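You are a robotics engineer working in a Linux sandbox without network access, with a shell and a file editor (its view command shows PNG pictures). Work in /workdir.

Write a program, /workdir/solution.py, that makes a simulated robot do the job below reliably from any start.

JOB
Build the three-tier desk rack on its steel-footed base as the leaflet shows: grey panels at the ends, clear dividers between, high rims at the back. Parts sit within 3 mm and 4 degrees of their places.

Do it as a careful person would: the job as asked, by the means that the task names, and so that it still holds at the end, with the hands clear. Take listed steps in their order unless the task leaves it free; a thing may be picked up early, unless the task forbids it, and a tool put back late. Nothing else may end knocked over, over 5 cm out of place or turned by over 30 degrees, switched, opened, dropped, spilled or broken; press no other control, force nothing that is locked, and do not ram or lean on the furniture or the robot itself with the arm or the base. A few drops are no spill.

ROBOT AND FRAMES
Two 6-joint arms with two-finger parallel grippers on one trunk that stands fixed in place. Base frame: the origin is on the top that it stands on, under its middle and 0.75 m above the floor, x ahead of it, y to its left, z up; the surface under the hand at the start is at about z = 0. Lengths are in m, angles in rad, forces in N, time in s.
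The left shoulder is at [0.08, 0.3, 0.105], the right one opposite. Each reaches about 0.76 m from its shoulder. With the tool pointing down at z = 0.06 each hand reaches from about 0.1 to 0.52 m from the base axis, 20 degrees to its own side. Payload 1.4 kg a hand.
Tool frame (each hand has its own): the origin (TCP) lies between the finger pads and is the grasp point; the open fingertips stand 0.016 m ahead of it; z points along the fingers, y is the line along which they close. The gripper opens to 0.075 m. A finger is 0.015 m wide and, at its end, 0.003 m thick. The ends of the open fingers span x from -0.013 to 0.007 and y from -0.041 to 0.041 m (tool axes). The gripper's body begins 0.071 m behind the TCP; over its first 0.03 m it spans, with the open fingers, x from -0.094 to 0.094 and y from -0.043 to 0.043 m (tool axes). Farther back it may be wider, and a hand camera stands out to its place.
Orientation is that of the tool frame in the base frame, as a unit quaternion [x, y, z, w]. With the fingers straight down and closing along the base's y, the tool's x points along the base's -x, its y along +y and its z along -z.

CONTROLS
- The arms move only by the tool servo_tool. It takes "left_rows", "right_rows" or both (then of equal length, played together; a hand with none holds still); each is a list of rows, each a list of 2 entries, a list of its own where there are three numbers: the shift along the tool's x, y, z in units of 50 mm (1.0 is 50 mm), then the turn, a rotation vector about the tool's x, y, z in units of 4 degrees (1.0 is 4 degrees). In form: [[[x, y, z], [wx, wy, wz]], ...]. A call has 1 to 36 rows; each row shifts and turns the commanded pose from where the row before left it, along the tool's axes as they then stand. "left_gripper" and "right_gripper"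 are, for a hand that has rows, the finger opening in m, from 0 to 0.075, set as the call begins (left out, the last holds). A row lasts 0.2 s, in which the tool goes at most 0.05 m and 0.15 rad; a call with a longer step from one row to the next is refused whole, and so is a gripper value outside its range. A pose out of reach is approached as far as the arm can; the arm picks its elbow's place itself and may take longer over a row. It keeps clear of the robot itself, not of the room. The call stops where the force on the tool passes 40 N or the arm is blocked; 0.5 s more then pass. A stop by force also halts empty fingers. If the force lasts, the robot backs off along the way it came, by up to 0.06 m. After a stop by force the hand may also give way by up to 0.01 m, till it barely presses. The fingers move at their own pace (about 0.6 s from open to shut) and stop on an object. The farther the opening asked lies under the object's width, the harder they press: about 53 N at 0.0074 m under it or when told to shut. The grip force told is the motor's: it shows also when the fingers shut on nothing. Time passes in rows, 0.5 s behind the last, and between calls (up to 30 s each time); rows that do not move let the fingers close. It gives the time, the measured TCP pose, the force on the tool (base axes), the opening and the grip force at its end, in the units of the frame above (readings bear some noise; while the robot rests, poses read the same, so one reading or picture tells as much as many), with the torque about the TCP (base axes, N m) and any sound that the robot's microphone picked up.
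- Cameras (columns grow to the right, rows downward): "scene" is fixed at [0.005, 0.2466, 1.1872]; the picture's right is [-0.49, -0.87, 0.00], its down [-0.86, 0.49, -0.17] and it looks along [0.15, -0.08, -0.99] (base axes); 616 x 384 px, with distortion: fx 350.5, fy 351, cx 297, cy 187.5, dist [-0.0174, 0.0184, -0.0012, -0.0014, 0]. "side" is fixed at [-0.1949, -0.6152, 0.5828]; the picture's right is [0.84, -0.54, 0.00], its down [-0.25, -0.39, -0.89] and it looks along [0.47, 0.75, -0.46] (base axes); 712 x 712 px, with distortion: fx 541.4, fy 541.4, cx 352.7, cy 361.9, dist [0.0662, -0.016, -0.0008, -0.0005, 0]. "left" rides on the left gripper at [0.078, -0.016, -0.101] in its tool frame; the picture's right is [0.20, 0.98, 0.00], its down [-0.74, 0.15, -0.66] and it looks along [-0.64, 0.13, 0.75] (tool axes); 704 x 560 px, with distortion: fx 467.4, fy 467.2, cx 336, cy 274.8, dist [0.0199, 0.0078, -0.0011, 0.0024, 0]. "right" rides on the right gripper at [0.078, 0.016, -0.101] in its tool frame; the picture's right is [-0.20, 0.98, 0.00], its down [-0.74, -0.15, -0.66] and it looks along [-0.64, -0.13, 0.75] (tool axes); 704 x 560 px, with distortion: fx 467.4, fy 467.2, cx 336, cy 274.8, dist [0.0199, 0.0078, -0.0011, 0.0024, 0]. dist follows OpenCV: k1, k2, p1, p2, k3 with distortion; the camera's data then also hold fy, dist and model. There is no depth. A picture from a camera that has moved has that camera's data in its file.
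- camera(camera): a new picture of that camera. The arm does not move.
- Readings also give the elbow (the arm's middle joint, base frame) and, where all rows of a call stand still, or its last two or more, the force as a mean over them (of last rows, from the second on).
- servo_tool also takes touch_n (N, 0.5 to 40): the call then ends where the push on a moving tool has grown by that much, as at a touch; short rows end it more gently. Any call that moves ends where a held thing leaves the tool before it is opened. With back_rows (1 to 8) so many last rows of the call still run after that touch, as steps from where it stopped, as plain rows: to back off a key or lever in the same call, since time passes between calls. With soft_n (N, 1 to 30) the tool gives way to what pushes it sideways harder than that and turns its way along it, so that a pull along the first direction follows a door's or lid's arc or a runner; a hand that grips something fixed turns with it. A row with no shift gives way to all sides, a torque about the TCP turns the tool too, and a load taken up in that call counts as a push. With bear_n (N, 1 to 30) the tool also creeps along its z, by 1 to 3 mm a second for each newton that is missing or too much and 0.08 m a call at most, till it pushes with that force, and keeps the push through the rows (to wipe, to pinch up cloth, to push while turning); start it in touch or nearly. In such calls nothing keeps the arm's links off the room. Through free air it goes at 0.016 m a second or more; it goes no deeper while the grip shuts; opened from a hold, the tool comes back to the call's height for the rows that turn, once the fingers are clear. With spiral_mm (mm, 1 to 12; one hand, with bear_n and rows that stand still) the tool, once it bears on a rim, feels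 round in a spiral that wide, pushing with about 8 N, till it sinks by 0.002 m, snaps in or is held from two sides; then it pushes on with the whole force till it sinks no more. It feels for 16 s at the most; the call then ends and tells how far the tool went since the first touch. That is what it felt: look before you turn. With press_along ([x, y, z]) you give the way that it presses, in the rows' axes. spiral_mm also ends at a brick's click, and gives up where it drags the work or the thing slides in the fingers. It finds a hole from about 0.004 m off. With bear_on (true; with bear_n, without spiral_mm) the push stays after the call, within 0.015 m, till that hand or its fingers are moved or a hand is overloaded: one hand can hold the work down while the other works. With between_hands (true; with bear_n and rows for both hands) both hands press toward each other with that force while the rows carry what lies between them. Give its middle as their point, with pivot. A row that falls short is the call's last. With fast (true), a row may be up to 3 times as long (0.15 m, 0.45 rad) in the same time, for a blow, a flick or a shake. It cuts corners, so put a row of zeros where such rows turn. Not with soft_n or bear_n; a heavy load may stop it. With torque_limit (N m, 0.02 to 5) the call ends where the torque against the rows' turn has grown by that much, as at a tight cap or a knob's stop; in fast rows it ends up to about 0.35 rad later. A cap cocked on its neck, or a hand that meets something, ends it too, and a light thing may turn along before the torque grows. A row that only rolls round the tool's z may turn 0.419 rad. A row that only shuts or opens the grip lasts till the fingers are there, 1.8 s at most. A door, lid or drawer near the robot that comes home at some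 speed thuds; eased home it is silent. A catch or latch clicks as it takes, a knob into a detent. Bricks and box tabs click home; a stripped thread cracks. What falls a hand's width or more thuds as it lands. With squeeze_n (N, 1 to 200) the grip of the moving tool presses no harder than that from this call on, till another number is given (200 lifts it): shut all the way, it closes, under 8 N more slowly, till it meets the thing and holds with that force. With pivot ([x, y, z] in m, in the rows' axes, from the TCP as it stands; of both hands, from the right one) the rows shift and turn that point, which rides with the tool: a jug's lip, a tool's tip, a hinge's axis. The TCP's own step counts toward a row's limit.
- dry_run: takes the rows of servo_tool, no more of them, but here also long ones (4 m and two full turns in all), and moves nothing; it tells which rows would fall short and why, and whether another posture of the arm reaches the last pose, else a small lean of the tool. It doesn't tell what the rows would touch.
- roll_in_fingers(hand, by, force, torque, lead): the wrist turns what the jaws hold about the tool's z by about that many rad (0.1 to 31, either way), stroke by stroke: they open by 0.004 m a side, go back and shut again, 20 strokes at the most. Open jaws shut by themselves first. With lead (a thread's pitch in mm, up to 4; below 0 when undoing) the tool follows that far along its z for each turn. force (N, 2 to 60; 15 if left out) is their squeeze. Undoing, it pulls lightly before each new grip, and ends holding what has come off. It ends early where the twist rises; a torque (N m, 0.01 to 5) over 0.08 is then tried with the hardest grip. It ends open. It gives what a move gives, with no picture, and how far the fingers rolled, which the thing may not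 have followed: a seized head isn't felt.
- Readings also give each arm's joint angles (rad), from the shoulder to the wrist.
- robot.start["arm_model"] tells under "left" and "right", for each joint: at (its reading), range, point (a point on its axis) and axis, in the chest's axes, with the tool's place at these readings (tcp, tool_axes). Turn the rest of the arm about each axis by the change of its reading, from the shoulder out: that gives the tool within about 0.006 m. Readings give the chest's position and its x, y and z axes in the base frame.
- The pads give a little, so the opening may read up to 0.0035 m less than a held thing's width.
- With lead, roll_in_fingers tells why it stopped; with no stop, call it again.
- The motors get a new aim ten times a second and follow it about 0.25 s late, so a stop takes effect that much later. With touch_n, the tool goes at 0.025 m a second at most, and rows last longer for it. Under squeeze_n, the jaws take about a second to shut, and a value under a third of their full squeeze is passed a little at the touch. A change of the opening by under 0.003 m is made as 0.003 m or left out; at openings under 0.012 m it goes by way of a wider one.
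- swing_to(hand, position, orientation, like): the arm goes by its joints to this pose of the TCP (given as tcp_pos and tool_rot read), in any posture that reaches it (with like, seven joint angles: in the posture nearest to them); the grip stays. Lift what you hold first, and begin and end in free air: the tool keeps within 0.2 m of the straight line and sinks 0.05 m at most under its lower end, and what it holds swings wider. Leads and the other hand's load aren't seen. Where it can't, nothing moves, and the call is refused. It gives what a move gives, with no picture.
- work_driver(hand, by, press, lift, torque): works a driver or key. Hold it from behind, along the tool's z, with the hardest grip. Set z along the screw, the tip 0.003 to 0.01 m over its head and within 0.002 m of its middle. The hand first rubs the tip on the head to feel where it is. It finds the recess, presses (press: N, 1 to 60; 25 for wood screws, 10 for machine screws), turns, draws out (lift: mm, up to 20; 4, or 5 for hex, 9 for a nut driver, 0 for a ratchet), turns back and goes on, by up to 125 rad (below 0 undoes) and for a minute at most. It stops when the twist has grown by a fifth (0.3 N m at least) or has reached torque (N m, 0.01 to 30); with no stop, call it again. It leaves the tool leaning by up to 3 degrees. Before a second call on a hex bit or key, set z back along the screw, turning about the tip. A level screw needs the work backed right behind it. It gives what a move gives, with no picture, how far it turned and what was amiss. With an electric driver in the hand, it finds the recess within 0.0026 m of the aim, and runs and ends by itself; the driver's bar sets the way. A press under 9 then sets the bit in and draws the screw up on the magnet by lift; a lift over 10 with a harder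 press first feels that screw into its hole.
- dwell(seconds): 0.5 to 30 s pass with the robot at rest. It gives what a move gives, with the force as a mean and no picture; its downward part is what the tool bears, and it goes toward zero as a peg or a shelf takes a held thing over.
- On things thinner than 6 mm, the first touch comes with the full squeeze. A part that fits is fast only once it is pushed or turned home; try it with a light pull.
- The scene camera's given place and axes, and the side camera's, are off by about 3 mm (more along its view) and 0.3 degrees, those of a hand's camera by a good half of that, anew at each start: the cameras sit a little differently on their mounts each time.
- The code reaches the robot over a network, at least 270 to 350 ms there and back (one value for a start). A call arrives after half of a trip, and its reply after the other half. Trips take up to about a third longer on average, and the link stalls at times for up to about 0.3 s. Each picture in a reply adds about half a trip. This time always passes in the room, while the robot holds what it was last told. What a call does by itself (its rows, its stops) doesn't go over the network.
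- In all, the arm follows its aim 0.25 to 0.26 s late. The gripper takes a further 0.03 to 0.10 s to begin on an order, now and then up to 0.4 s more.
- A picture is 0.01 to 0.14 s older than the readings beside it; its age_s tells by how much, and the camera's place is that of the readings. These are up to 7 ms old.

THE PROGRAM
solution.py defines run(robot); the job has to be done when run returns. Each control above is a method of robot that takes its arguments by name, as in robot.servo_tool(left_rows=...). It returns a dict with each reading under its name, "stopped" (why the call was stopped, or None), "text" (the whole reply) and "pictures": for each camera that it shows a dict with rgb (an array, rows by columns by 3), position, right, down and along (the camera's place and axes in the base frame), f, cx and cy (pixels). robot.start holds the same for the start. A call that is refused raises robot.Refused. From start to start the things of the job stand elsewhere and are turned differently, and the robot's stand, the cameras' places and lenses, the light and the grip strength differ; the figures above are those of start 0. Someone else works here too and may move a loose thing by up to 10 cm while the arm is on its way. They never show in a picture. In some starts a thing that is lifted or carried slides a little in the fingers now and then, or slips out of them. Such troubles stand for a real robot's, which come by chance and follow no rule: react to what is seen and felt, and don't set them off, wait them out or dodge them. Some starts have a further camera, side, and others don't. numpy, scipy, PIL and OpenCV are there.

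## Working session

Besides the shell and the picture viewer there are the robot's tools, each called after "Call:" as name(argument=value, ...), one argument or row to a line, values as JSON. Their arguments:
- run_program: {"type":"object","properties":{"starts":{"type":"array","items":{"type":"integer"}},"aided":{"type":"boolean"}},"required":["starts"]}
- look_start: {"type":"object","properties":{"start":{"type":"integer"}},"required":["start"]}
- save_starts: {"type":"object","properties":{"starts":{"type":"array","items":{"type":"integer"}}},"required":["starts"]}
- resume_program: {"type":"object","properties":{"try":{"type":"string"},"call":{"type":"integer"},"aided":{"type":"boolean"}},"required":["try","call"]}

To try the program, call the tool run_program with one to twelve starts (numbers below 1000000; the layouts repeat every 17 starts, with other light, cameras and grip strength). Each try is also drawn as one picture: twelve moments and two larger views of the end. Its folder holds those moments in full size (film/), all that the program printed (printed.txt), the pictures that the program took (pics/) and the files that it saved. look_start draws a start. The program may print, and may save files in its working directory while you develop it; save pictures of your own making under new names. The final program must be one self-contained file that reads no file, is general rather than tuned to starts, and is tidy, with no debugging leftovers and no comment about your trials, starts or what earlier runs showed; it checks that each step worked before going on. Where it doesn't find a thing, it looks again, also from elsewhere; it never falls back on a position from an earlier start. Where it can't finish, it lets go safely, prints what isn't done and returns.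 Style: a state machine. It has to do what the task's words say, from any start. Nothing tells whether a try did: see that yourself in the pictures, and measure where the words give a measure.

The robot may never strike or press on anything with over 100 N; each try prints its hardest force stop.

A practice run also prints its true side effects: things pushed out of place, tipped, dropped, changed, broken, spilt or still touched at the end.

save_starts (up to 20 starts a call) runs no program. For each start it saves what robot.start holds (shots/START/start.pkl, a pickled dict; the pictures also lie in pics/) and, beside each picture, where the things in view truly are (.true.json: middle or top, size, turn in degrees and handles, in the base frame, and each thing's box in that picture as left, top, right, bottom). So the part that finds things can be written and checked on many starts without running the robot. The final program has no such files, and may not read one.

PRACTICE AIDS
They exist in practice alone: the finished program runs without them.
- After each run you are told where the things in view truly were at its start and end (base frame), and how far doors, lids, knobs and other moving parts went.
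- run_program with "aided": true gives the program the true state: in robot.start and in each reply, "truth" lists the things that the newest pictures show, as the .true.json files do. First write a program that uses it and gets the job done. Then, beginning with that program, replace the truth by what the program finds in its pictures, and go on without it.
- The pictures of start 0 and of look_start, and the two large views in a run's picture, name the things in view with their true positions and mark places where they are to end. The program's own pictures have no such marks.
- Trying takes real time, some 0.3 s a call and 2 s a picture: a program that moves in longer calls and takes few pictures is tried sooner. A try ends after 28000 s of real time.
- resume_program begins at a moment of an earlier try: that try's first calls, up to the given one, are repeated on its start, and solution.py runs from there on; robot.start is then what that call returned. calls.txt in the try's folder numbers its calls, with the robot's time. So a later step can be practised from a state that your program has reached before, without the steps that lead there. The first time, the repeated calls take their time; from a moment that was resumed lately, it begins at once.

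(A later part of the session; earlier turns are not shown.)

```bash
cd /workdir; cat src/f_route.py src/g_plan.py
```

```text
# ---------------------------------------------------------------- keeping clear

MARGIN = 0.025
HOVER = {PANEL: 0.046, SHELF: 0.032, BASE: 0.032}
JOINT_COST = np.array([1.5, 1.5, 1.2, 0.8, 0.8, 0.6])
TRAY_BALLS = np.vstack([balls((-0.14, y, z), (0.14, y, z), 0.013, 14) for y, z in
                        ((-0.041, 0.013), (0, 0.013), (0.041, 0.013), (0.041, 0.037))])
LOAD_BALLS = {
    PANEL: np.vstack([balls((0, -0.042, z), (0, 0.042, z), 0.005, 7) for z in (-0.045, 0, 0.045)]
                     + [balls((0, y, -0.03), (0, y, 0.03), 0.005, 5) for y in (-0.042, 0.042)]),
    SHELF: TRAY_BALLS,
    BASE: TRAY_BALLS * [1.03, 1.1, 1.2, 1] - [0, 0, 0.01, 0],
}
FOOT_PLATES = np.array([[(0.02, y - 0.105, 0), (0.1, y + 0.105, 0.008)] for y in (-0.3, 0.3)])
LOOKOUT = np.array([0, -0.6, 1.65, 1.35, -0.2, 1.7])
MIRROR = {"left": np.ones(6), "right": np.array([-1, 1, 1, 1, -1, -1])}


def ball_gaps(first, second):
    first, second = np.float32(first), np.float32(second)
    apart = first[..., :, None, :3] - second[..., None, :, :3]
    apart = np.sqrt(np.einsum("...i,...i", apart, apart))
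    return (apart - first[..., :, None, 3] - second[..., None, :, 3]).min((-1, -2))


def box_gaps(spheres, solids):
    """Least gap between each set of balls and solids, given as (boxes, pose)."""
    gap = np.ones(spheres.shape[:-2])
    centres, radii = np.float32(spheres[..., :3]), np.float32(spheres[..., 3])
    for boxes, pose in solids:
        local = carry(np.float32(inv(pose)), centres)
        for low, high in np.float32(boxes):
            out = np.maximum(np.maximum(low - local, local - high), 0)
            gap = np.minimum(gap, (np.sqrt(np.einsum("...i,...i", out, out)) - radii).min(-1))
    return gap


def table_points(world):
    """Points that surely lie over the table: the arms' feet and the corners of the things."""
    corners = [carry(thing.where(), thing.corners()) for thing in world.things]
    return np.vstack(corners + [FOOT_PLATES.reshape(-1, 3) * [1, 0.85, 1]])[:, :2]


def surroundings(world, without=()):
    """Solids to keep clear of: the things, the arms' feet, and walls round the work area."""
    across = table_points(world)[:, 1]
    walls = np.array([[(0.7, -2, -1), (2, 2, 2)], [(-2, max(0.66, across.max() + 0.15), -1), (2, 2, 2)],
                      [(-2, -2, -1), (2, min(-0.66, across.min() - 0.15), 2)]])
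    return [(np.r_[walls, FOOT_PLATES], np.eye(4))] + [
        (thing.shape.boxes + 0.008 * (thing.shape is LEAFLET) * np.array([[-1], [1]]), thing.where())
        for thing in world.things if thing not in without]


def clearance(arm, joints, solids, opening, load=None, others=POLE_BALLS[:6]):
    """Least gap from an arm and its load, (shape, pose in the hand), to anything else."""
    spheres = arm.balls(joints, opening)
    trunk, hand = spheres[..., :8, :], spheres[..., LINK_COUNT - 6:, :]
    if load:
        held = place_balls(arm.tool(joints) @ load[1], LOAD_BALLS[load[0]])
        hand, spheres = np.concatenate([hand, held], -2), np.concatenate([spheres, held], -2)
    free = spheres[..., 3:, :]
    return np.min([box_gaps(free, solids), (hand[..., 2] - hand[..., 3]).min(-1),
                   ball_gaps(hand[..., ::2, :], trunk), ball_gaps(free[..., ::2, :], others)], 0)


def coarse_balls(arm, joints):
    spheres = arm.balls(joints)
    held = [place_balls(arm.tool(joints) @ arm.load.pose, LOAD_BALLS[arm.load.shape][::2])
            ] if arm.load else []
    return np.vstack([spheres[:LINK_COUNT], spheres[LINK_COUNT::3] + [0, 0, 0, 0.006]] + held)


def present_clearance(arm):
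    """A function that gives an arm's clearance among things as they stand now."""
    solids = surroundings(arm.world, [arm.load])
    others = np.vstack([POLE_BALLS, coarse_balls(arm.other, arm.other.joints())])
    load = arm.load and (arm.load.shape, arm.load.pose)
    return lambda joints: clearance(arm, joints, solids, max(arm.width, arm.opening), load, others)


def stopovers(arm, start, goal, rise, tilt, count=400):
    """Random joint angles near the way between two postures, up to so much higher."""
    rng = arm.world.rng
    share = np.clip(rng.uniform(-0.5, 1.5, (count, 1)), 0, 1)
    joints = start + (goal - start) * share
    if tilt > 0.5:
        joints += rng.normal(0, tilt / 2, (count, 6)) * rng.random((count, 1))
    tools = arm.tool(joints)
    size = rng.random((count, 1)) ** 2 * (0.3 + rise * 3)
    turn = size * rng.normal(0, [tilt, tilt, 1], (count, 3))
    shift = size * rng.normal(0, [0.16, 0.16, 0], (count, 3)) + rise * rng.random((count, 1)) * Z
    moved = frame(turn=turn) @ tools
    moved[:, :3, 3] = tools[:, :3, 3] + shift
    return arm.solve(moved)


def route(arm, start, goal, gaps, low=False):
    """Corners of a clear way through joint space, from a roadmap that is checked as needed."""
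    ends = np.array([start, goal])
    end_gaps, end_points = gaps(ends), arm.tool(ends)[:, :3, 3]

    def clear(joints, margin):
        away = norm(arm.tool(joints)[:, None, :3, 3] - end_points, axis=-1)
        return gaps(joints) > np.minimum(margin, (end_gaps - 0.003 + 0.15 * away).min(1))

    def passable(i, j):
        count = int(norm((nodes[i] - nodes[j]) * JOINT_COST) / 0.04) + 3
        return clear(np.linspace(nodes[i], nodes[j], count), margin).all()

    stages = [(0.12, 0.4, MARGIN), (0.2, 0.8, MARGIN), (0.2, 0.8, 0.6 * MARGIN)]
    for rise, tilt, margin in [(0.01, 0, 0.012), (0.06, 0.1, 0.015)] * low + stages:
        nodes = ends
        if passable(0, 1):
            return ends
        nodes = stopovers(arm, start, goal, rise, tilt)
        nodes = nodes[arm.leeway(nodes) > 0.04]
        nodes = np.vstack([ends, nodes[clear(nodes, margin + 0.002)][:130]])
        cost = norm((nodes[:, None] - nodes) * JOINT_COST, axis=-1) ** 1.3 + 0.15
        cost[0, 1] = cost[1, 0] = 0
        checked = set()
        for _ in range(120):
            total, before = dijkstra(cost, indices=0, return_predecessors=True)
            if np.isinf(total[1]):
                break
            chain = [1]
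            while chain[0] != 0:
                chain.insert(0, before[chain[0]])
            for i, j in zip(chain, chain[1:]):
                if (i, j) not in checked and not passable(i, j):
                    cost[i, j] = cost[j, i] = 0
                    break
                checked.add((i, j))
            else:
                i = 0
                while i < len(chain) - 2:
                    if passable(chain[i], chain[i + 2]):
                        del chain[i + 1]
                    else:
                        i += 1
                return nodes[chain]
    return None


def lookout(arm, pan):
    """A raised posture; the pan counts outward."""
    return (LOOKOUT + [pan, 0, 0, 0, 0, 0]) * MIRROR[arm.side]


def go(arm, goal):
    """Moves an arm to true joint angles if there is a clear way, and tells whether there was."""
    low = arm.load is not None and arm.load.shape is BASE
    corners, path = route(arm, arm.joints(), goal, present_clearance(arm), low), []
    if corners is None:
        return False
    for a, b in zip(corners, corners[1:]):
        count = int(abs((b - a) * JOINT_COST).max() / (0.08 if arm.load else 0.14)) + 2
        share = np.arange(1, count + 1)[:, None] / count
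        path += list(a + (b - a) * (share - 0.13 * np.sin(2 * np.pi * share)))
    if norm(goal - arm.joints()) > 0.005:
        arm.follow(path, rest=2)
    return True


def go_lookout(arm, pan):
    goal = lookout(arm, pan)
    return present_clearance(arm)(goal[None])[0] > MARGIN and go(arm, goal)


def make_room(arm, goal):
    """Raises the other arm aside, clear of where an arm is and where it is going."""
    taken = np.vstack([coarse_balls(arm, joints) for joints in np.linspace(arm.joints(), goal, 5)])

    def room(pan):
        return min(ball_gaps(coarse_balls(arm.other, lookout(arm.other, pan)), taken), 0.08)

    pans = sorted((0.3, 0.7, 1.1, 1.5, -0.2), key=room, reverse=True)
    return arm.other.load is None and any(go_lookout(arm.other, pan) for pan in pans)


def travel(arm, goal):
    """Moves an arm to true joint angles; the other arm yields if it has to."""
    gap = ball_gaps(coarse_balls(arm, goal), coarse_balls(arm.other, arm.other.joints()))
    if not (gap > 0.06 and go(arm, goal) or make_room(arm, goal) and go(arm, goal)):
        raise Trouble(f"no clear way for the {arm.side} arm")


def hover(arm, tool, shape):
    """Joint angles over a pose of the tool, as high as the arm gets with ease."""
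    joints = arm.solve(lift(tool, np.linspace(0.07, HOVER[shape], 5)))
    leeway, gaps = arm.leeway(joints), present_clearance(arm)(joints)
    if not leeway.max() > -0.1:
        raise Trouble(f"the {arm.side} arm cannot reach")
    return joints[(np.minimum(leeway, 0.15) + 5 * np.minimum(gaps, 0.02)).argmax()]


def rise(arm, shape):
    """Lifts the tool straight up, as far as it goes with ease."""
    heights = np.arange(0.07, 0.005, -0.006)
    leeway = arm.leeway(arm.solve(lift(arm.where(), heights)))
    merit = np.where(heights < HOVER[shape], np.minimum(leeway, -0.06), np.minimum(leeway, 0.15))
    arm.follow(arm.line(lift(arm.where(), heights[merit.argmax()]), 0.006), free=False)


# ---------------------------------------------------------------- where to look from

def blur_of(world, picture, eye, thing):
    """How far off a thing's corners might still be after a picture from that pose."""
    outline = Outline(picture, *world.staging(eye, [thing]))
    jacobian = outline.jacobian()
    covariance = inv(jacobian.T * outline.weight @ jacobian / 4 + np.diag(sigmas(4, 3) ** -2.0))
    rates = [adjoint(frame(-corner))[:3] for corner in thing.corners()]
    return np.sqrt(np.mean([np.trace(rate @ covariance @ rate.T) for rate in rates]))


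def viewpoint(arm, things, afresh=False, count=12000):
    """Joint angles from which an arm's camera measures the things best, and their cost;
    `afresh` asks for another place than the present one."""
    world, rng = arm.world, arm.world.rng
    points = np.vstack([carry(thing.where(), thing.corners()) for thing in things])
    aside = frame(turn=np.c_[rng.uniform(0.1, 0.35, count), rng.uniform(-0.2, 0.2, count),
                             np.zeros(count)])
    eyes = (frame(points.mean(0)) @ about(Z, rng.uniform(-np.pi, np.pi, count))
            @ about(X, -rng.uniform(95, 175, count) * DEG) @ about(Z, rng.normal(np.pi, 0.9, count))
            @ frame(-np.outer(rng.uniform(0.22, 0.6, count), Z)) @ inv(aside))
    joints = arm.solve(eyes @ inv(arm.mount))
    lens, now = world.lenses[arm.side], arm.joints()
    world.cover(lens, world.cameras[arm.side].where(), alone=True)
    good = np.flatnonzero(arm.leeway(joints) > 0.1)
    seen = carry(inv(eyes[good]), points)
    inside = (lens.lookup(lens.robot_depth, lens.project(seen)) > 0.15).mean(1)
    effort = norm((joints[good] - now) * JOINT_COST, axis=1)
    order = np.argsort(seen[..., 2].mean(1) - inside + 0.04 * effort + afresh * (effort < 0.8))
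    choices, gaps = now[None][afresh:], present_clearance(arm)
    for batch in np.array_split(joints[good[order]], 8):
        if len(choices) < 40 and len(batch):
            choices = np.r_[choices, batch[gaps(batch) > MARGIN + 0.01]]
    best = None, np.inf
    for choice in np.r_[choices[:8], choices[8::4][:14]]:
        eye = arm.tool(choice) @ arm.mount
        world.cover(lens, eye)
        cost = np.mean([blur_of(world, lens, eye, thing) for thing in things])
        cost *= 0.8 if (choice == now).all() else 1 + 0.06 * norm((choice - now) * JOINT_COST)
        best = min(best, (choice, cost), key=lambda item: item[1])
    return best


# ---------------------------------------------------------------- choosing grips and places

def pinches(point, turn, leans, back=0.0):
    """Grips on an upright plate, from either side, with the fingers leaning in its plane."""
    return np.array([frame(point, (turn + flip) * Z) @ frame(-back * np.sin(lean * DEG) * X, -lean * DEG * Y)
                     @ DOWN for lean in leans for flip in (0, np.pi)])


def lean_of(grips):
    return np.arccos(-grips[..., 2, 2])


PANEL_GRIPS = pinches((0, 0, 0.026), np.pi / 2, range(-20, 61, 10), 0.034)
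RIM_GRIPS = pinches((0, 0.049, 0.0465), 0, (-20, -10, 0, 10, 20, 30, 36, 42))
END_GRIPS = np.concatenate([pinches((x, 0, 0.046), np.pi / 2, (0, 20, 40)) for x in (-0.1478, 0.1478)])
GRIPS = {PANEL: PANEL_GRIPS, SHELF: np.r_[RIM_GRIPS, END_GRIPS], BASE: RIM_GRIPS[:12]}
HANDICAPS = {shape: 0.03 * lean_of(grips) + np.minimum(2 * abs(grips[:, 0, 3]), 0.12)
             for shape, grips in GRIPS.items()}
RACK_OUTLINE = np.array([[(-0.15, -0.052, -0.3), (0.15, 0.052, 0.05)],
                         [(-0.128, -0.046, 0), (0.128, 0.046, 0.11)]])
HALF_TURN = about(Z, np.pi)
OPENING = 0.028
AMPLE, ENOUGH = 0.3, 0.14


class Move:
    """One arm takes a thing by a grip and sets it at a place on a support (None: the table)."""

    def __init__(self, thing, arm, grip, place, support, quality):
        self.thing, self.arm, self.grip = thing, arm, grip
        self.place, self.support, self.quality = place, support, quality
        self.origin = thing.pose, thing.parent

    def undone(self):
        return Move(self.thing, self.arm, self.grip, *self.origin, self.quality)

    def target(self):
        return self.support.where() @ self.place if self.support else self.place

    def misses(self):
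        """How far the thing's corners are from their places, along its axes."""
        corners = self.thing.corners()
        return carry(inv(self.target()) @ self.thing.where(), corners) - corners

    def made(self):
        miss = twist(inv(self.target()) @ self.thing.where())
        return (norm(miss[:3]) < 0.003 and norm(miss[3:]) < 4 * DEG
                and self.misses()[:, 2].max() < 0.004)


def ease(arm, shape, poses, solids=None, trays=None):
    """For each pose of a part and each grip: the leeway of the joints at it and over it, and
    with solids also the room for the arm, as a number on the same scale. `trays` are the
    poses of racks that are yet to be built under the part."""
    tools = poses[..., None, :, :] @ GRIPS[shape]
    joints, above = arm.solve(tools), arm.solve(lift(tools, HOVER[shape]))
    quality = np.minimum(np.minimum(arm.leeway(joints), arm.leeway(above)), AMPLE)
    if shape is SHELF:
        quality[..., len(RIM_GRIPS):] -= 9 * (poses[..., 2, 3:] > 0.05)
    near = quality > 0
    if solids is not None and near.any():
        gaps = clearance(arm, joints[near], solids, OPENING)
        if trays is not None:
            frames = np.broadcast_to(inv(trays)[..., None, :, :], tools.shape)[near]
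            links = arm.balls(joints[near])[:, :LINK_COUNT]
            links[..., :3] = carry(frames, links[..., :3])
            gaps = np.minimum(gaps, box_gaps(links, [(RACK_OUTLINE, np.eye(4))]) - 0.008)
        quality[near] = np.minimum(quality[near], 35 * (gaps - 0.001))
    return np.maximum(quality, -1) - HANDICAPS[shape]


def eases(world, shape, *arguments):
    """The same for both arms, along the last but one axis."""
    quality = np.stack([ease(arm, shape, *arguments) for arm in world.arms.values()], -2)
    if shape is PANEL:
        quality = np.maximum(quality[..., ::2], quality[..., 1::2]).repeat(2, -1)
    return quality


def best(quality):
    return quality.max((-1, -2))


def pick_eases(world, thing):
    return eases(world, thing.shape, thing.where(), surroundings(world, [thing]))


def move_for(world, thing, quality, place, support=None):
    """The move with the best of the arms and grips."""
    side, index = np.unravel_index(quality.argmax(), quality.shape)
    move = Move(thing, world.arms[SIDES[side]], GRIPS[thing.shape][index], place, support,
                quality.max())
    if thing.shape is PANEL:
        solids, flips = surroundings(world, [thing]), [np.eye(4), HALF_TURN]
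        pair = slice(index // 2 * 2, index // 2 * 2 + 2)
        at_pick, at_place = ease(move.arm, PANEL, np.array([thing.where(), move.target()]), solids)[:, pair]
        move.grip = PANEL_GRIPS[pair][at_pick.argmax()]
        move.place = place @ flips[at_pick.argmax() ^ at_place.argmax()]
    return move


def free_places(world, thing, count, gone=(), around=None):
    """Random poses for a tray on the table, clear of everything else; and their gaps."""
    rng, points = world.rng, table_points(world)
    if around is None:
        spots = np.c_[rng.uniform(points.min(0), points.max(0), (10 * count, 2)),
                      rng.uniform(-np.pi, np.pi, 10 * count)]
    else:
        spots = np.c_[around[:, :2, 3], heading(around)][rng.integers(len(around), size=3 * count)]
        spots += rng.normal(0, [0.012, 0.012, 0.1], spots.shape)
    height = np.full(len(spots), -thing.corners()[0, 2])
    poses = frame(np.c_[spots[:, :2], height], np.outer(spots[:, 2], Z)) if count else np.zeros((0, 4, 4))
    hull = ConvexHull(points).equations
    outside = carry(poses, thing.corners()[::2])[..., :2] @ hull[:, :2].T + hull[:, 2]
    poses = poses[outside.max((1, 2)) < 0.01]
    spheres = place_balls(poses, LOAD_BALLS[BASE][:42])
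    trunks = np.vstack([POLE_BALLS[:1]] + [np.r_[root[:2, 3], 0.02, 0.05] for root in ROOTS.values()])
    gaps = np.minimum(box_gaps(spheres, surroundings(world, [thing, *gone])), ball_gaps(spheres, trunks))
    return poses[gaps > 0.016][:count], gaps[gaps > 0.016][:count]


def apart(first, second):
    """For two stacks of poses: whether trays there would leave room between them."""
    spine = balls((-0.11, 0, 0), (0.11, 0, 0), 0.082, 4)
    return ball_gaps(place_balls(first, spine)[:, None], place_balls(second, spine)) > 0


def toil(thing, poses):
    """A small cost for taking a tray far, or turning it far."""
    now = thing.where()
    return (0.25 * norm(poses[:, :2, 3] - now[:2, 3], axis=1)
            + 0.015 * abs(wrap(heading(poses) - heading(now))))


def matching(quality, greys, ends):
    """Given quality[..., panel, seat]: the best worst case, and who goes where in it."""
    worst, pairs = np.full(quality.shape[:-2], AMPLE), []
    for kind in (True, False):
        panels, seats = np.flatnonzero(np.equal(greys, kind)), np.flatnonzero(np.equal(ends, kind))
        orders = np.array(list(itertools.permutations(panels, len(seats))), int)
        if len(seats):
            chosen = quality[..., orders, seats]
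            merit = chosen.min(-1) + 0.01 * chosen.mean(-1)
            worst = np.minimum(worst, merit.max(-1))
            pairs += list(zip(np.moveaxis(orders[merit.argmax(-1)], -1, 0), seats))
    return worst, pairs


class Sites:
    """Rates poses for the base by how well the arms would reach all parts of the rack."""

    def __init__(self, world, base, shelves, panels):
        self.world, self.base, self.greys = world, base, [panel.grey for panel in panels]
        self.panel_picks = np.array([pick_eases(world, panel) for panel in panels])
        self.base_pick, self.solids = pick_eases(world, base), surroundings(world, [base])
        self.supply = {}
        for (i, shelf), tier in itertools.product(enumerate(shelves), (0, 1)):
            gone = [base] + shelves * tier
            poses, _ = free_places(world, shelf, 600, gone)
            pick = pick_eases(world, shelf)
            there = eases(world, SHELF, poses, surroundings(world, gone + [shelf]))
            there = np.minimum(best(np.minimum(pick, there))[:, None, None], there)
            useful = np.unique(np.argsort(-there, 0)[:6])
            self.supply[i, tier] = pick, poses[useful], np.float32(there[useful])

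    def rate(self, poses, solids):
        tiers = np.array([np.eye(4), NEXT_TIER, NEXT_TIER @ NEXT_TIER])
        seats = (tiers[:2, None] @ SEATS).reshape(6, 4, 4)
        trays = poses[:, None] @ tiers[:2]
        at_seats = eases(self.world, PANEL, poses[:, None] @ seats, solids, trays.repeat(3, 1))
        at_tiers = eases(self.world, SHELF, trays @ NEXT_TIER, solids, trays)
        panels, _ = matching(best(np.minimum(self.panel_picks[:, None], at_seats[:, None])),
                             self.greys, [True, False, True] * 2)
        merit = {}
        for (i, tier), (pick, places, there) in self.supply.items():
            staged = np.where(apart(poses, places)[..., None, None], there, -9).max(1)
            merit[i, tier] = np.maximum(best(np.minimum(pick, at_tiers[:, tier])),
                                        best(np.minimum(staged, at_tiers[:, tier])) - 0.04)
        shelves = np.array([[merit[0, 0], merit[1, 1]], [merit[1, 0], merit[0, 1]]])
        steps = np.concatenate([shelves, np.array([[panels]] * 2)], 1)
        sight = np.max([norm(poses[:, :2, 3] - root[:2, 3], axis=1) for root in ROOTS.values()], 0)
        return (steps.min(1) + 0.8 * steps.mean(1)).max(0) - 0.4 * np.maximum(sight - 0.55, 0)

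    def reach(self, poses, solids):
        return np.minimum(self.base_pick, eases(self.world, BASE, poses, solids))

    def rate_moved(self, poses, gaps, solids):
        return (self.rate(poses, solids) - toil(self.base, poses) - 2 * np.maximum(0.035 - gaps, 0)
                - 2 * np.maximum(0.15 - best(self.reach(poses, solids)), 0))

    def move(self, least_gain):
        """The move to a better site, or None if the base stands well enough."""
        poses, gaps = free_places(self.world, self.base, 5000)
        for solids, keep, count in ((None, 200, 0), (self.solids, 14, 200), (self.solids, 4, 100),
                                    (self.solids, 1, 0)):
            merits = self.rate_moved(poses, gaps, solids)
            order = np.argsort(-merits)
            cells = np.c_[poses[order, :2, 3] / 0.03, heading(poses[order]) / 0.25].round()
            leaders = order[np.sort(np.unique(cells, axis=0, return_index=True)[1])[:keep]]
            more, more_gaps = free_places(self.world, self.base, count, around=poses[leaders])
            poses, gaps = np.r_[poses[leaders], more], np.r_[gaps[leaders], more_gaps]
        if merits.max() < self.rate(self.base.where()[None], self.solids)[0] + least_gain:
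            return None
        return move_for(self.world, self.base, self.reach(poses[0], self.solids), poses[0])


def next_panel(world, panels, tray, free_seats, more_tiers):
    """The move for one of a tray's free seats that leaves good moves for all later ones."""
    seats = np.array([SEATS[i] for i in free_seats] + list(NEXT_TIER @ SEATS) * more_tiers)
    ends = [i != 1 for i in free_seats] + [True, False, True] * more_tiers
    picks = np.array([pick_eases(world, panel) for panel in panels])
    quality = np.minimum(picks[:, None], eases(world, PANEL, tray.where() @ seats, surroundings(world)))
    _, pairs = matching(best(quality), [panel.grey for panel in panels], ends)
    i, j = min((pair for pair in pairs if pair[1] < len(free_seats)),
               key=lambda pair: quality[pair].max())
    return move_for(world, panels[i], quality[i, j], seats[j], tray)


def next_shelf(world, shelves, tray):
    """The move that sets a shelf on the rack, or first somewhere better for taking it."""
    tiers = np.array([NEXT_TIER, NEXT_TIER @ NEXT_TIER])[:len(shelves)]
    at_tiers = eases(world, SHELF, tray.where() @ tiers, surroundings(world))
    picks = np.array([pick_eases(world, shelf) for shelf in shelves])
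    direct = best(np.minimum(picks[:, None], at_tiers))
    good = min(ENOUGH, best(at_tiers[0]) - 0.03)
    merit = (direct[:, 0] > good) + direct[:, 0] + (direct[::-1, -1] > good) * (len(shelves) - 1)
    i = merit.argmax()
    if direct[i, 0] > good:
        return move_for(world, shelves[i], np.minimum(picks[i], at_tiers[0]), NEXT_TIER, tray)
    poses, gaps = free_places(world, shelves[i], 4000)
    for solids in (None, surroundings(world, [shelves[i]])):
        there = eases(world, SHELF, poses, solids)
        first, second = np.minimum(picks[i], there), np.minimum(there, at_tiers[0])
        merit = (np.minimum(best(first), best(second)) - 0.4 * toil(shelves[i], poses)
                 - 3 * np.maximum(0.04 - gaps, 0))
        leaders = np.argsort(-merit)[:150]
        poses, gaps, first = poses[leaders], gaps[leaders], first[leaders]
    return move_for(world, shelves[i], first[0], poses[0])
```

```bash
cd /workdir; cat src/h_survey.py dev/dbg.py dev/dbg2.py
```

```text
# ---------------------------------------------------------------- finding things anywhere

CELL = 0.006
GRID = np.stack(np.meshgrid(np.arange(-0.1, 0.85, CELL), np.arange(-0.85, 1, CELL),
                            indexing="ij"), -1)


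def patch(x, y, z=0.0):
    """Points that fill a level rectangle, given as two ranges."""
    axes = [np.linspace(*span, int(1.5 * (span[1] - span[0]) / CELL) + 1) for span in (x, y)]
    return np.array([(u, v, z) for u in axes[0] for v in axes[1]])


def ring(x, y, width, z=0.0):
    points = patch((-x - width, x + width), (-y - width, y + width), z)
    return points[(abs(points[:, :2]) > [x, y]).any(1)]


def card_line(x, z):
    y = -0.096 + 0.156 * z / 0.265
    return patch(x, (y - 0.004, y + 0.004), z)


def card_sides(z):
    return np.vstack([card_line((-0.25, -0.22), z), card_line((0.22, 0.25), z)])


SIGNS = {
    SHELF: [("black", patch((-0.146, 0.146), (-0.048, 0.048), 0.03), 0.5),
            ("bare", ring(0.155, 0.057, 0.018, 0.03), -0.5)],
    HOLDER: [("bare", np.vstack([patch((x - 0.002, x + 0.002), (-0.042, 0.042), z)
                                 for x in 0.044 * (np.arange(6) - 2.5)]), 0.25) for z in (0.03, 0.1)]
    + [("bare", ring(0.118, 0.05, 0.025, z), -0.25) for z in (0.03, 0.1)],
    LEAFLET: [("bare", patch((-0.2, 0.2), (-0.094, -0.07)), 0.2),
              ("bare", patch((-0.2, 0.2), (-0.125, -0.1)), -0.2)]
    + [sign for z in (0.03, 0.1, 0.24) for sign in (("pale", card_line((-0.205, 0.205), z), 0.1),
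                                                    ("pale", card_sides(z), -0.1))],
}
LEDGE = np.vstack([patch((-0.15, 0.15), (y, y)) for y in (-0.0555, 0.0555)]
                  + [patch((x, x), (-0.05, 0.05)) for x in (-0.1535, 0.1535)])
PANEL_FACE = carry(about(Y, np.pi / 2), patch((-0.036, 0.018), (-0.034, 0.034)))


def sample(picture, image, points):
    """An image's values where some points of the room show, and whether they do."""
    seen = carry(inv(picture.eye), points)
    return picture.lookup(image, picture.project(seen)), picture.shows(seen)


def tones(picture):
    """For each pixel, from -1 to 1: how unlike the table top it is in colour, and how black."""
    blurred = cv2.GaussianBlur(picture.log, (0, 0), 3 if picture.name in SIDES else 0.5)
    both = np.dstack([blurred[..., 0] - blurred[..., 2], blurred.mean(2)])
    values, shown = sample(picture, both, patch((0, 0.55), (-0.4, 0.6)))
    values = values[shown] if shown.sum() > 50 else both.reshape(-1, 2)
    warmth, light = np.median(values[values[:, 0] >= np.percentile(values[:, 0], 75)], 0)
    return np.clip(np.dstack([0.55 - both[..., 0] / warmth, light - both[..., 1] - 0.5]) / 0.2, -1, 1)


def cell_gaps(solids, height):
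    return box_gaps(np.dstack([GRID, np.tile([height, 0], GRID.shape[:2] + (1,))])[..., None, :], solids)


class Chart:
    """Maps of the table from above, at any height, fused from many pictures."""

    def __init__(self, pictures):
        self.views = [(picture, tones(picture)) for picture in pictures]
        self.layers, self.scores = {}, {}

    def layer(self, height):
        """A cell is empty if any picture shows the table through it, and 0 if none shows it."""
        if height not in self.layers:
            points = np.dstack([GRID, np.full(GRID.shape[:2], height)])
            values, shown = map(np.array, zip(*[sample(*view, points) for view in self.views]))
            shown &= cell_gaps([(FOOT_PLATES, np.eye(4))], 0) > 0.005
            bare = np.where(shown, values[..., 0], 1).min(0) * shown.any(0)
            black = (values[..., 1] * shown).sum(0) / np.maximum(shown.sum(0), 1)
            self.layers[height] = {"bare": bare, "black": np.minimum(bare, black),
                                   "pale": np.minimum(bare, 0.5 - black)}
        return self.layers[height]

    def match(self, signs, yaw):
        total = 0
        for tone, points, weight in signs:
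            cells = np.round(carry(about(Z, yaw), points)[:, :2] / CELL).astype(int)
            reach = abs(cells).max()
            kernel = np.zeros((2 * reach + 1,) * 2, np.float32)
            np.add.at(kernel, tuple((cells + reach).T), weight / len(points))
            total += cv2.filter2D(np.float32(self.layer(points[0, 2])[tone]), -1, kernel,
                                  borderType=cv2.BORDER_CONSTANT)
        return total

    def find(self, shape, others):
        """The likeliest pose of a shape on the table, away from other things; and its score."""
        shape = SHELF if shape is BASE else shape
        yaws = np.arange(-180, 180 if shape is LEAFLET else 0, 3) * DEG
        if shape not in self.scores:
            self.scores[shape] = np.array([self.match(SIGNS[shape], yaw) for yaw in yaws])
        solids = [(other.shape.boxes, other.where()) for other in others]
        scores = self.scores[shape] * (cell_gaps(solids, 0.015) > 0.035)
        k, i, j = np.unravel_index(scores.argmax(), scores.shape)
        return frame(np.r_[GRID[i, j], 0], yaws[k] * Z), scores.max()


def tint(picture, thing, points, screens, far):
    """Sum and count of how unlike the table some points of a thing look, leaving out those
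    whose line of sight, drawn out so far, meets a screen."""
    points = carry(thing.where(), points)
    values, shown = sample(picture, tones(picture)[..., 0], points)
    for screen in screens:
        back = inv(screen.where())
        shown &= ~blocked((back @ picture.eye)[:3, 3], carry(back, points), screen.shape.boxes,
                          far=far, shrink=-0.0015)
    return np.array([values[shown].sum(), shown.sum()])


# ======================== development only
import pickle, time, os, builtins
np.set_printoptions(precision=4, suppress=True, linewidth=200)
_log = open("log.txt", "w") if os.path.basename(os.getcwd()) not in ("dev", "workdir") else None
_t0 = time.time()
def log(*a): builtins.print(*a, file=_log, flush=True)
def mmdeg(v): return "[%s | %s]" % (" ".join("%5.1f" % x for x in v[:3] * 1000), " ".join("%5.2f" % x for x in v[3:] / DEG))
class Spy:
    def __init__(s, robot): s.robot, s.start, s.Refused, s.n, s.rec, s.truth, s.time = robot, robot.start, robot.Refused, 0, [], robot.start.get("truth"), 0
    def __getattr__(s, name):
        def call(**k):
            s.n += 1
            r = getattr(s.robot, name)(**k); s.last = r
            if r.get("truth"): s.truth = r["truth"]
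            s.time = r.get("time_s", s.time)
            s.rec.append((name, k, {a: b if a != "pictures" else {n: dict(d, rgb=int(d["rgb"].sum())) for n, d in b.items()} for a, b in r.items()}))
            extra = [l for l in r["text"].split("\n") if name != "camera" and not l.startswith(("time_s", "left_", "right_", "chest", "left joints", "right joints"))]
            if extra: log("   #%d %s |" % (s.n, name), *extra)
            return r
        return call
    def dump(s):
        if _log: pickle.dump((s.start, s.rec), open("rec.pkl", "wb"))
def draw(world, picture, tag):
    eye = world.cameras[picture.name].where()
    im = (np.clip(picture.rgb[:, :, ::-1] / 200., 0, 1) ** .6 * 255).astype(np.uint8)
    im[picture.robot_depth < 9] = im[picture.robot_depth < 9] * [1, .8, .8]
    for thing in world.things:
        o = Outline(picture, *world.staging(eye, [thing]))
        if len(o.points):
            for u, k in zip(o.pixels, o.search(1)[2]): cv2.circle(im, tuple(int(x) for x in u * 16), 9, (0, 255, 0) if k > .4 else (0, 0, 255), -1, cv2.LINE_AA, 4)
    if picture.name in SIDES: im = np.ascontiguousarray(im[::-1, ::-1])
    cv2.putText(im, "%d %s" % (world.robot.n, tag), (5, 18), 0, .6, (0, 255, 255), 2)
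    os.makedirs("ov", exist_ok=True); cv2.imwrite("ov/%03d_%s.jpg" % (world.robot.n, picture.name), im, [1, 88])
_fit = World.fit
def fit_logged(self, picture, things, *a, **k):
    t = time.time(); f = _fit(self, picture, things, *a, **k)
    log("   #%d fit %-5s %-10s x%d score %.2f sup %4.0f/%4.0f d %s %.1fs" % (self.robot.n, picture.name, things[0].name, len(things), f.score, f.support, f.expected, mmdeg(twist(inv(f.guess) @ f.pose)), time.time() - t))
    return f
World.fit = fit_logged
_follow = Arm.follow
def follow_logged(self, path, *a, **k):
    _follow(self, path, *a, **k)
    T = self.tool(path[-1]); W = self.where(); e = twist(inv(T) @ W); e = np.r_[T[:3, :3] @ e[:3], T[:3, :3] @ e[3:]]
    r = self.world.robot.last
    log("   #%d t%.0f %s n%d at %s miss %s dq %s F %s w %.4f" % (self.world.robot.n, self.world.robot.time, self.side[0], len(path), W[:3, 3].round(4), mmdeg(e), ((self.joints() - path[-1]) * 1000).round().astype(int), r[self.side + "_contact_force"], self.width))
Arm.follow = follow_logged
def from_truth(world, truth):
    def pose(t, z): return frame([*t["centre"][:2], z], Z * t["yaw"] * DEG)
    by = lambda n: [t for t in truth if n in t["name"]]
    s = sigmas([1, 1, .3], [.1, .1, .6])
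    base = world.add("base", BASE, pose(by("base")[0], FOOT / 1000), sigmas([1, 1, 1], [.1, .1, .6]))
    shelves = [world.add("shelf%d" % i, SHELF, pose(t, 0), s) for i, t in enumerate(by("shelf"))]
    world.add("leaflet", LEAFLET, pose(by("leaflet")[0], 0), sigmas([3, 3, 2], [.5, .5, .6]))
    c = np.mean([t["centre"] for t in by("grey")], 0)
    holder = world.add("holder", HOLDER, frame([c[0], c[1], 0], -Z * np.pi / 2), s)
    panels = [world.add("panel%d" % i, PANEL, p, sigmas([.7, .7, .3], [.4, .8, .4]), holder) for i, p in enumerate(HOLDER_PLACES)]
    for i, p in enumerate(panels): p.grey = i not in (1, 4)
    return base, shelves, holder, panels
_route = route
def route(arm, start, goal, gaps, low=False):
    t = time.time(); r = _route(arm, start, goal, gaps, low)
    if r is None or len(r) > 2: log("   route %s corners %s gaps %s goal %s %.1fs" % (arm.side, None if r is None else len(r), (gaps(np.array([start, goal])) * 1000).round(), goal.round(2), time.time() - t))
    return r
_viewpoint = viewpoint
def viewpoint(arm, things, *a, **k):
    t = time.time(); j, c = _viewpoint(arm, things, *a, **k)
    log("   viewpoint", arm.side, [x.name for x in things][:2], "cost %.2f" % (c * 1000), None if j is None else j.round(2), "%.1fs" % (time.time() - t)); return j, c
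# hooks on the state machine
_study = Builder.study
def study_logged(self, picture, wanted=(), ignored=None):
    r = _study(self, picture, wanted, ignored)
    draw(self.world, picture, self.now + " " + " ".join(t.name for t in wanted if t)); m = self.move
    if m and m.thing in wanted:
        if isinstance(m.thing.parent, Arm) or self.now == "check":
            log("   -> off", mmdeg(twist(inv(m.target()) @ m.thing.where())), "doubt", (self.world.doubt(m.thing, m.support) * 1000).round(1) if m.support else "", "in hand", mmdeg(twist(m.thing.pose @ m.grip)) if self.now != "check" else "", "true", true_off(self))
        else: log("   -> rel", mmdeg(twist(inv(m.thing.where() @ m.grip) @ m.arm.where())), "doubt", (self.world.doubt(m.thing, m.arm) * 1000).round(1), "true", true_off(self))
    return r
Builder.study = study_logged
def true_of(self, thing):
    key = {PANEL: ("panel", "divider"), SHELF: ("shelf",), BASE: ("base",)}[thing.shape]; c = carry(thing.where(), [thing.corners().mean(0)])[0]
    ts = [t for t in self.world.robot.truth or [] if any(k in t["name"] for k in key)]
    t = min(ts, key=lambda t: norm(t["centre"] - c), default=None)
    return t if t and norm(t["centre"] - c) < .04 else None
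def true_off(self):
    m = self.move; a = true_of(self, m.thing)
    if not a: return None
    if not m.support or not (isinstance(m.thing.parent, Arm) or self.now == "check"): return a["centre"], a["yaw"], a["tilt"], "est", carry(m.thing.where(), [m.thing.corners().mean(0)])[0].round(3).tolist()
    b = true_of(self, m.support)
    if not b: return None
    S = frame(b["centre"], Z * b["yaw"] * DEG) @ frame(-m.support.corners().mean(0)) @ m.place
    return ((carry(inv(S), [a["centre"]])[0] - m.thing.corners().mean(0)) * 1000).round(1).tolist(), "yaw", round(float(wrap(a["yaw"] * DEG - heading(S)) / DEG), 1), "tilt", a["tilt"]
def logged_state(name):
    f = getattr(Builder, name)
    def g(self):
        self.now = name; log("== %s  #%d t%.0f real %.0f" % (name, self.world.robot.n, self.world.robot.time, time.time() - _t0))
        try: r = f(self)
        except Trouble as e: log("!! TROUBLE", e); raise
        if name == "choose" and self.move and r == self.approach:
            m = self.move; T = m.target()
            log("#### move %s by %s lean %.0f grip %s q %.2f to %s %.0f on %s" % (m.thing.name, m.arm.side, lean_of(m.grip) / DEG, m.grip[:3, 3].round(3), m.quality, T[:3, 3].round(3), heading(T) / DEG, m.support and m.support.name))
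        return r
    g.__name__ = name; setattr(Builder, name, g)
for _n in "begin survey identify choose approach grasp carry set_down align seat release check finish recover give_up".split():
    if hasattr(Builder, _n): logged_state(_n)
_find = Chart.find
def find_logged(self, shape, others):
    pose, score = _find(self, shape, others); log("   chart", {SHELF: "tray", BASE: "base", HOLDER: "holder", LEAFLET: "leaflet"}.get(shape), len(self.views), "views %.2f" % score, pose[:2, 3].round(3), round(heading(pose) / DEG))
    return pose, score
Chart.find = find_logged
_face = Builder.face
def face_logged(self, thing, pictures):
    r = _face(self, thing, pictures); log("   face margin %.2f heading %.0f" % (r, heading(thing.pose) / DEG)); return r
Builder.face = face_logged
_identify = Builder.identify
def identify(self):
    r = _identify(self)
    log("   tints", [(t.name[:5], round(a / max(n, 1), 2), int(n)) for t, (a, n) in self.tints.items()])
    for t in self.trays + [self.holder, self.leaflet]: log("   found", t.name, t.where()[:3, 3].round(4), round(heading(t.where()) / DEG, 1))
    return None if SURVEY_ONLY else r
Builder.identify = identify
SURVEY_ONLY = False
def run(robot):
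    spy = Spy(robot)
    try: Builder(spy).work()
    finally: spy.dump(); log("real", time.time() - _t0)
MOST_SETBACKS = 5
```

```bash
cd /workdir; for s in 2 7 43 51 52 54 55 56 59 61 63 65; do echo "--- $s"; grep -h "tints" runs/012_start$s/log.txt | head -1; tail -n 12 runs/012_start$s/printed.txt | cut -c1-220; done
```

```text
--- 2
   tints [('shelf', np.float64(-0.99), 70), ('shelf', np.float64(0.0), 0), ('base', np.float64(1.0), 57), ('grey ', np.float64(0.98), 463), ('grey ', np.float64(1.0), 444), ('clear', np.float64(0.81), 398), ('clear', np.float64(0.86), 257), ('grey ', np.float64(1.0), 233), ('grey ', np.float64(0.98), 114)]
Setback in grasp: the left arm stopped: stopped in row 13 (left hand): the held thing left the tool; the commanded pose is now the measured one
Setback in recover: the shelf is not where it should be
Setback in grasp: the left arm stopped: stopped in row 8 (left hand): the held thing left the tool; the commanded pose is now the measured one
Setback in recover: the shelf is not where it should be
Setback in survey: the shelf is nowhere to be seen
Not done.
--- 7
--- 43
   tints [('shelf', np.float64(-1.0), 62), ('shelf', np.float64(-1.0), 62), ('base', np.float64(1.0), 71), ('grey ', np.float64(0.97), 185), ('grey ', np.float64(1.0), 252), ('clear', np.float64(0.72), 252), ('clear', np.float64(0.75), 169), ('grey ', np.float64(1.0), 178), ('grey ', np.float64(1.0), 173)]
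The rack is built.
--- 51
   tints [('shelf', np.float64(-1.0), 96), ('shelf', np.float64(0.3), 65), ('base', np.float64(1.0), 43), ('clear', np.float64(0.8), 423), ('clear', np.float64(1.0), 372), ('grey ', np.float64(1.0), 228), ('grey ', np.float64(1.0), 74), ('grey ', np.float64(1.0), 26), ('grey ', np.float64(1.0), 92)]
Setback in approach: the grey panel is not where it was
The rack is built.
--- 52
   tints [('shelf', np.float64(-1.0), 74), ('shelf', np.float64(0.06), 60), ('base', np.float64(1.0), 58), ('clear', np.float64(0.78), 252), ('clear', np.float64(0.86), 252), ('grey ', np.float64(0.94), 252), ('grey ', np.float64(0.96), 120), ('grey ', np.float64(1.0), 78), ('grey ', np.float64(1.0), 105)]
Setback in approach: the right arm stopped: out of reach
Setback in approach: the right arm stopped: out of reach
Setback in approach: the right arm stopped: out of reach
Setback in approach: the right arm stopped: out of reach
Setback in approach: no clear way for the right arm
Not done.
--- 54
   tints [('shelf', np.float64(-1.0), 50), ('base', np.float64(1.0), 14), ('shelf', np.float64(-0.99), 101), ('clear', np.float64(0.49), 230), ('grey ', np.float64(0.99), 252), ('clear', np.float64(0.45), 186), ('grey ', np.float64(0.72), 249), ('grey ', np.float64(1.0), 204), ('grey ', np.float64(1.0), 128)]
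Setback in align: the grey panel is not where it was
Setback in recover: the shelf is not where it should be
Setback in survey: the left arm stopped: out of reach
Setback in survey: the left arm stopped: out of reach
Setback in survey: the left arm stopped: out of reach
Not done.
--- 55
   tints [('shelf', np.float64(-1.0), 62), ('shelf', np.float64(-1.0), 54), ('base', np.float64(1.0), 74), ('clear', np.float64(0.67), 635), ('grey ', np.float64(0.96), 673), ('clear', np.float64(0.67), 456), ('grey ', np.float64(0.82), 246), ('grey ', np.float64(1.0), 80), ('grey ', np.float64(1.0), 147)]
Setback in identify: the holder is not where it should be
Setback in approach: the right arm stopped: out of reach
Setback in approach: the right arm stopped: out of reach
Setback in approach: the right arm stopped: out of reach
Setback in approach: the right arm stopped: out of reach
Not done.
--- 56
   tints [('shelf', np.float64(-0.57), 65), ('shelf', np.float64(-1.0), 63), ('base', np.float64(1.0), 59), ('grey ', np.float64(0.89), 443), ('grey ', np.float64(1.0), 333), ('clear', np.float64(0.62), 312), ('grey ', np.float64(0.9), 274), ('grey ', np.float64(1.0), 255), ('clear', np.float64(0.48), 260)]
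Setback in grasp: the left arm stopped: stopped in row 8 (left hand): the held thing left the tool; the commanded pose is now the measured one
Setback in approach: the shelf is not where it was
Setback in recover: the shelf is not where it should be
The rack is built.
--- 59
   tints [('shelf', np.float64(-1.0), 90), ('shelf', np.float64(-0.84), 75), ('base', np.float64(1.0), 49), ('clear', np.float64(0.4), 252), ('clear', np.float64(0.92), 252), ('grey ', np.float64(1.0), 208), ('grey ', np.float64(1.0), 101), ('grey ', np.float64(1.0), 21), ('grey ', np.float64(1.0), 71)]
Setback in seat: the right arm stopped: out of reach
Setback in align: the right arm stopped: out of reach
Setback in align: the right arm stopped: out of reach
Setback in seat: the right arm stopped: out of reach
Setback in align: the right arm stopped: out of reach
Not done.
--- 61
--- 63
   tints [('shelf', np.float64(-0.93), 101), ('shelf', np.float64(-1.0), 70), ('base', np.float64(1.0), 33), ('grey ', np.float64(1.0), 162), ('grey ', np.float64(1.0), 42), ('clear', np.float64(0.87), 174), ('grey ', np.float64(1.0), 270), ('clear', np.float64(0.81), 420), ('grey ', np.float64(1.0), 228)]
Setback in align: the grey panel is not where it was
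The rack is built.
--- 65
   tints [('shelf', np.float64(-1.0), 74), ('base', np.float64(1.0), 61), ('shelf', np.float64(-1.0), 52), ('grey ', np.float64(0.95), 227), ('grey ', np.float64(1.0), 155), ('clear', np.float64(0.72), 252), ('clear', np.float64(0.87), 197), ('grey ', np.float64(1.0), 72), ('grey ', np.float64(1.0), 117)]
Setback in survey: the holder is nowhere to be seen
Setback in align: the grey panel is not where it was
Setback in align: the grey panel is not where it was
Setback in align: the grey panel is not where it was
Setback in align: the grey panel is not where it was
Not done.
```

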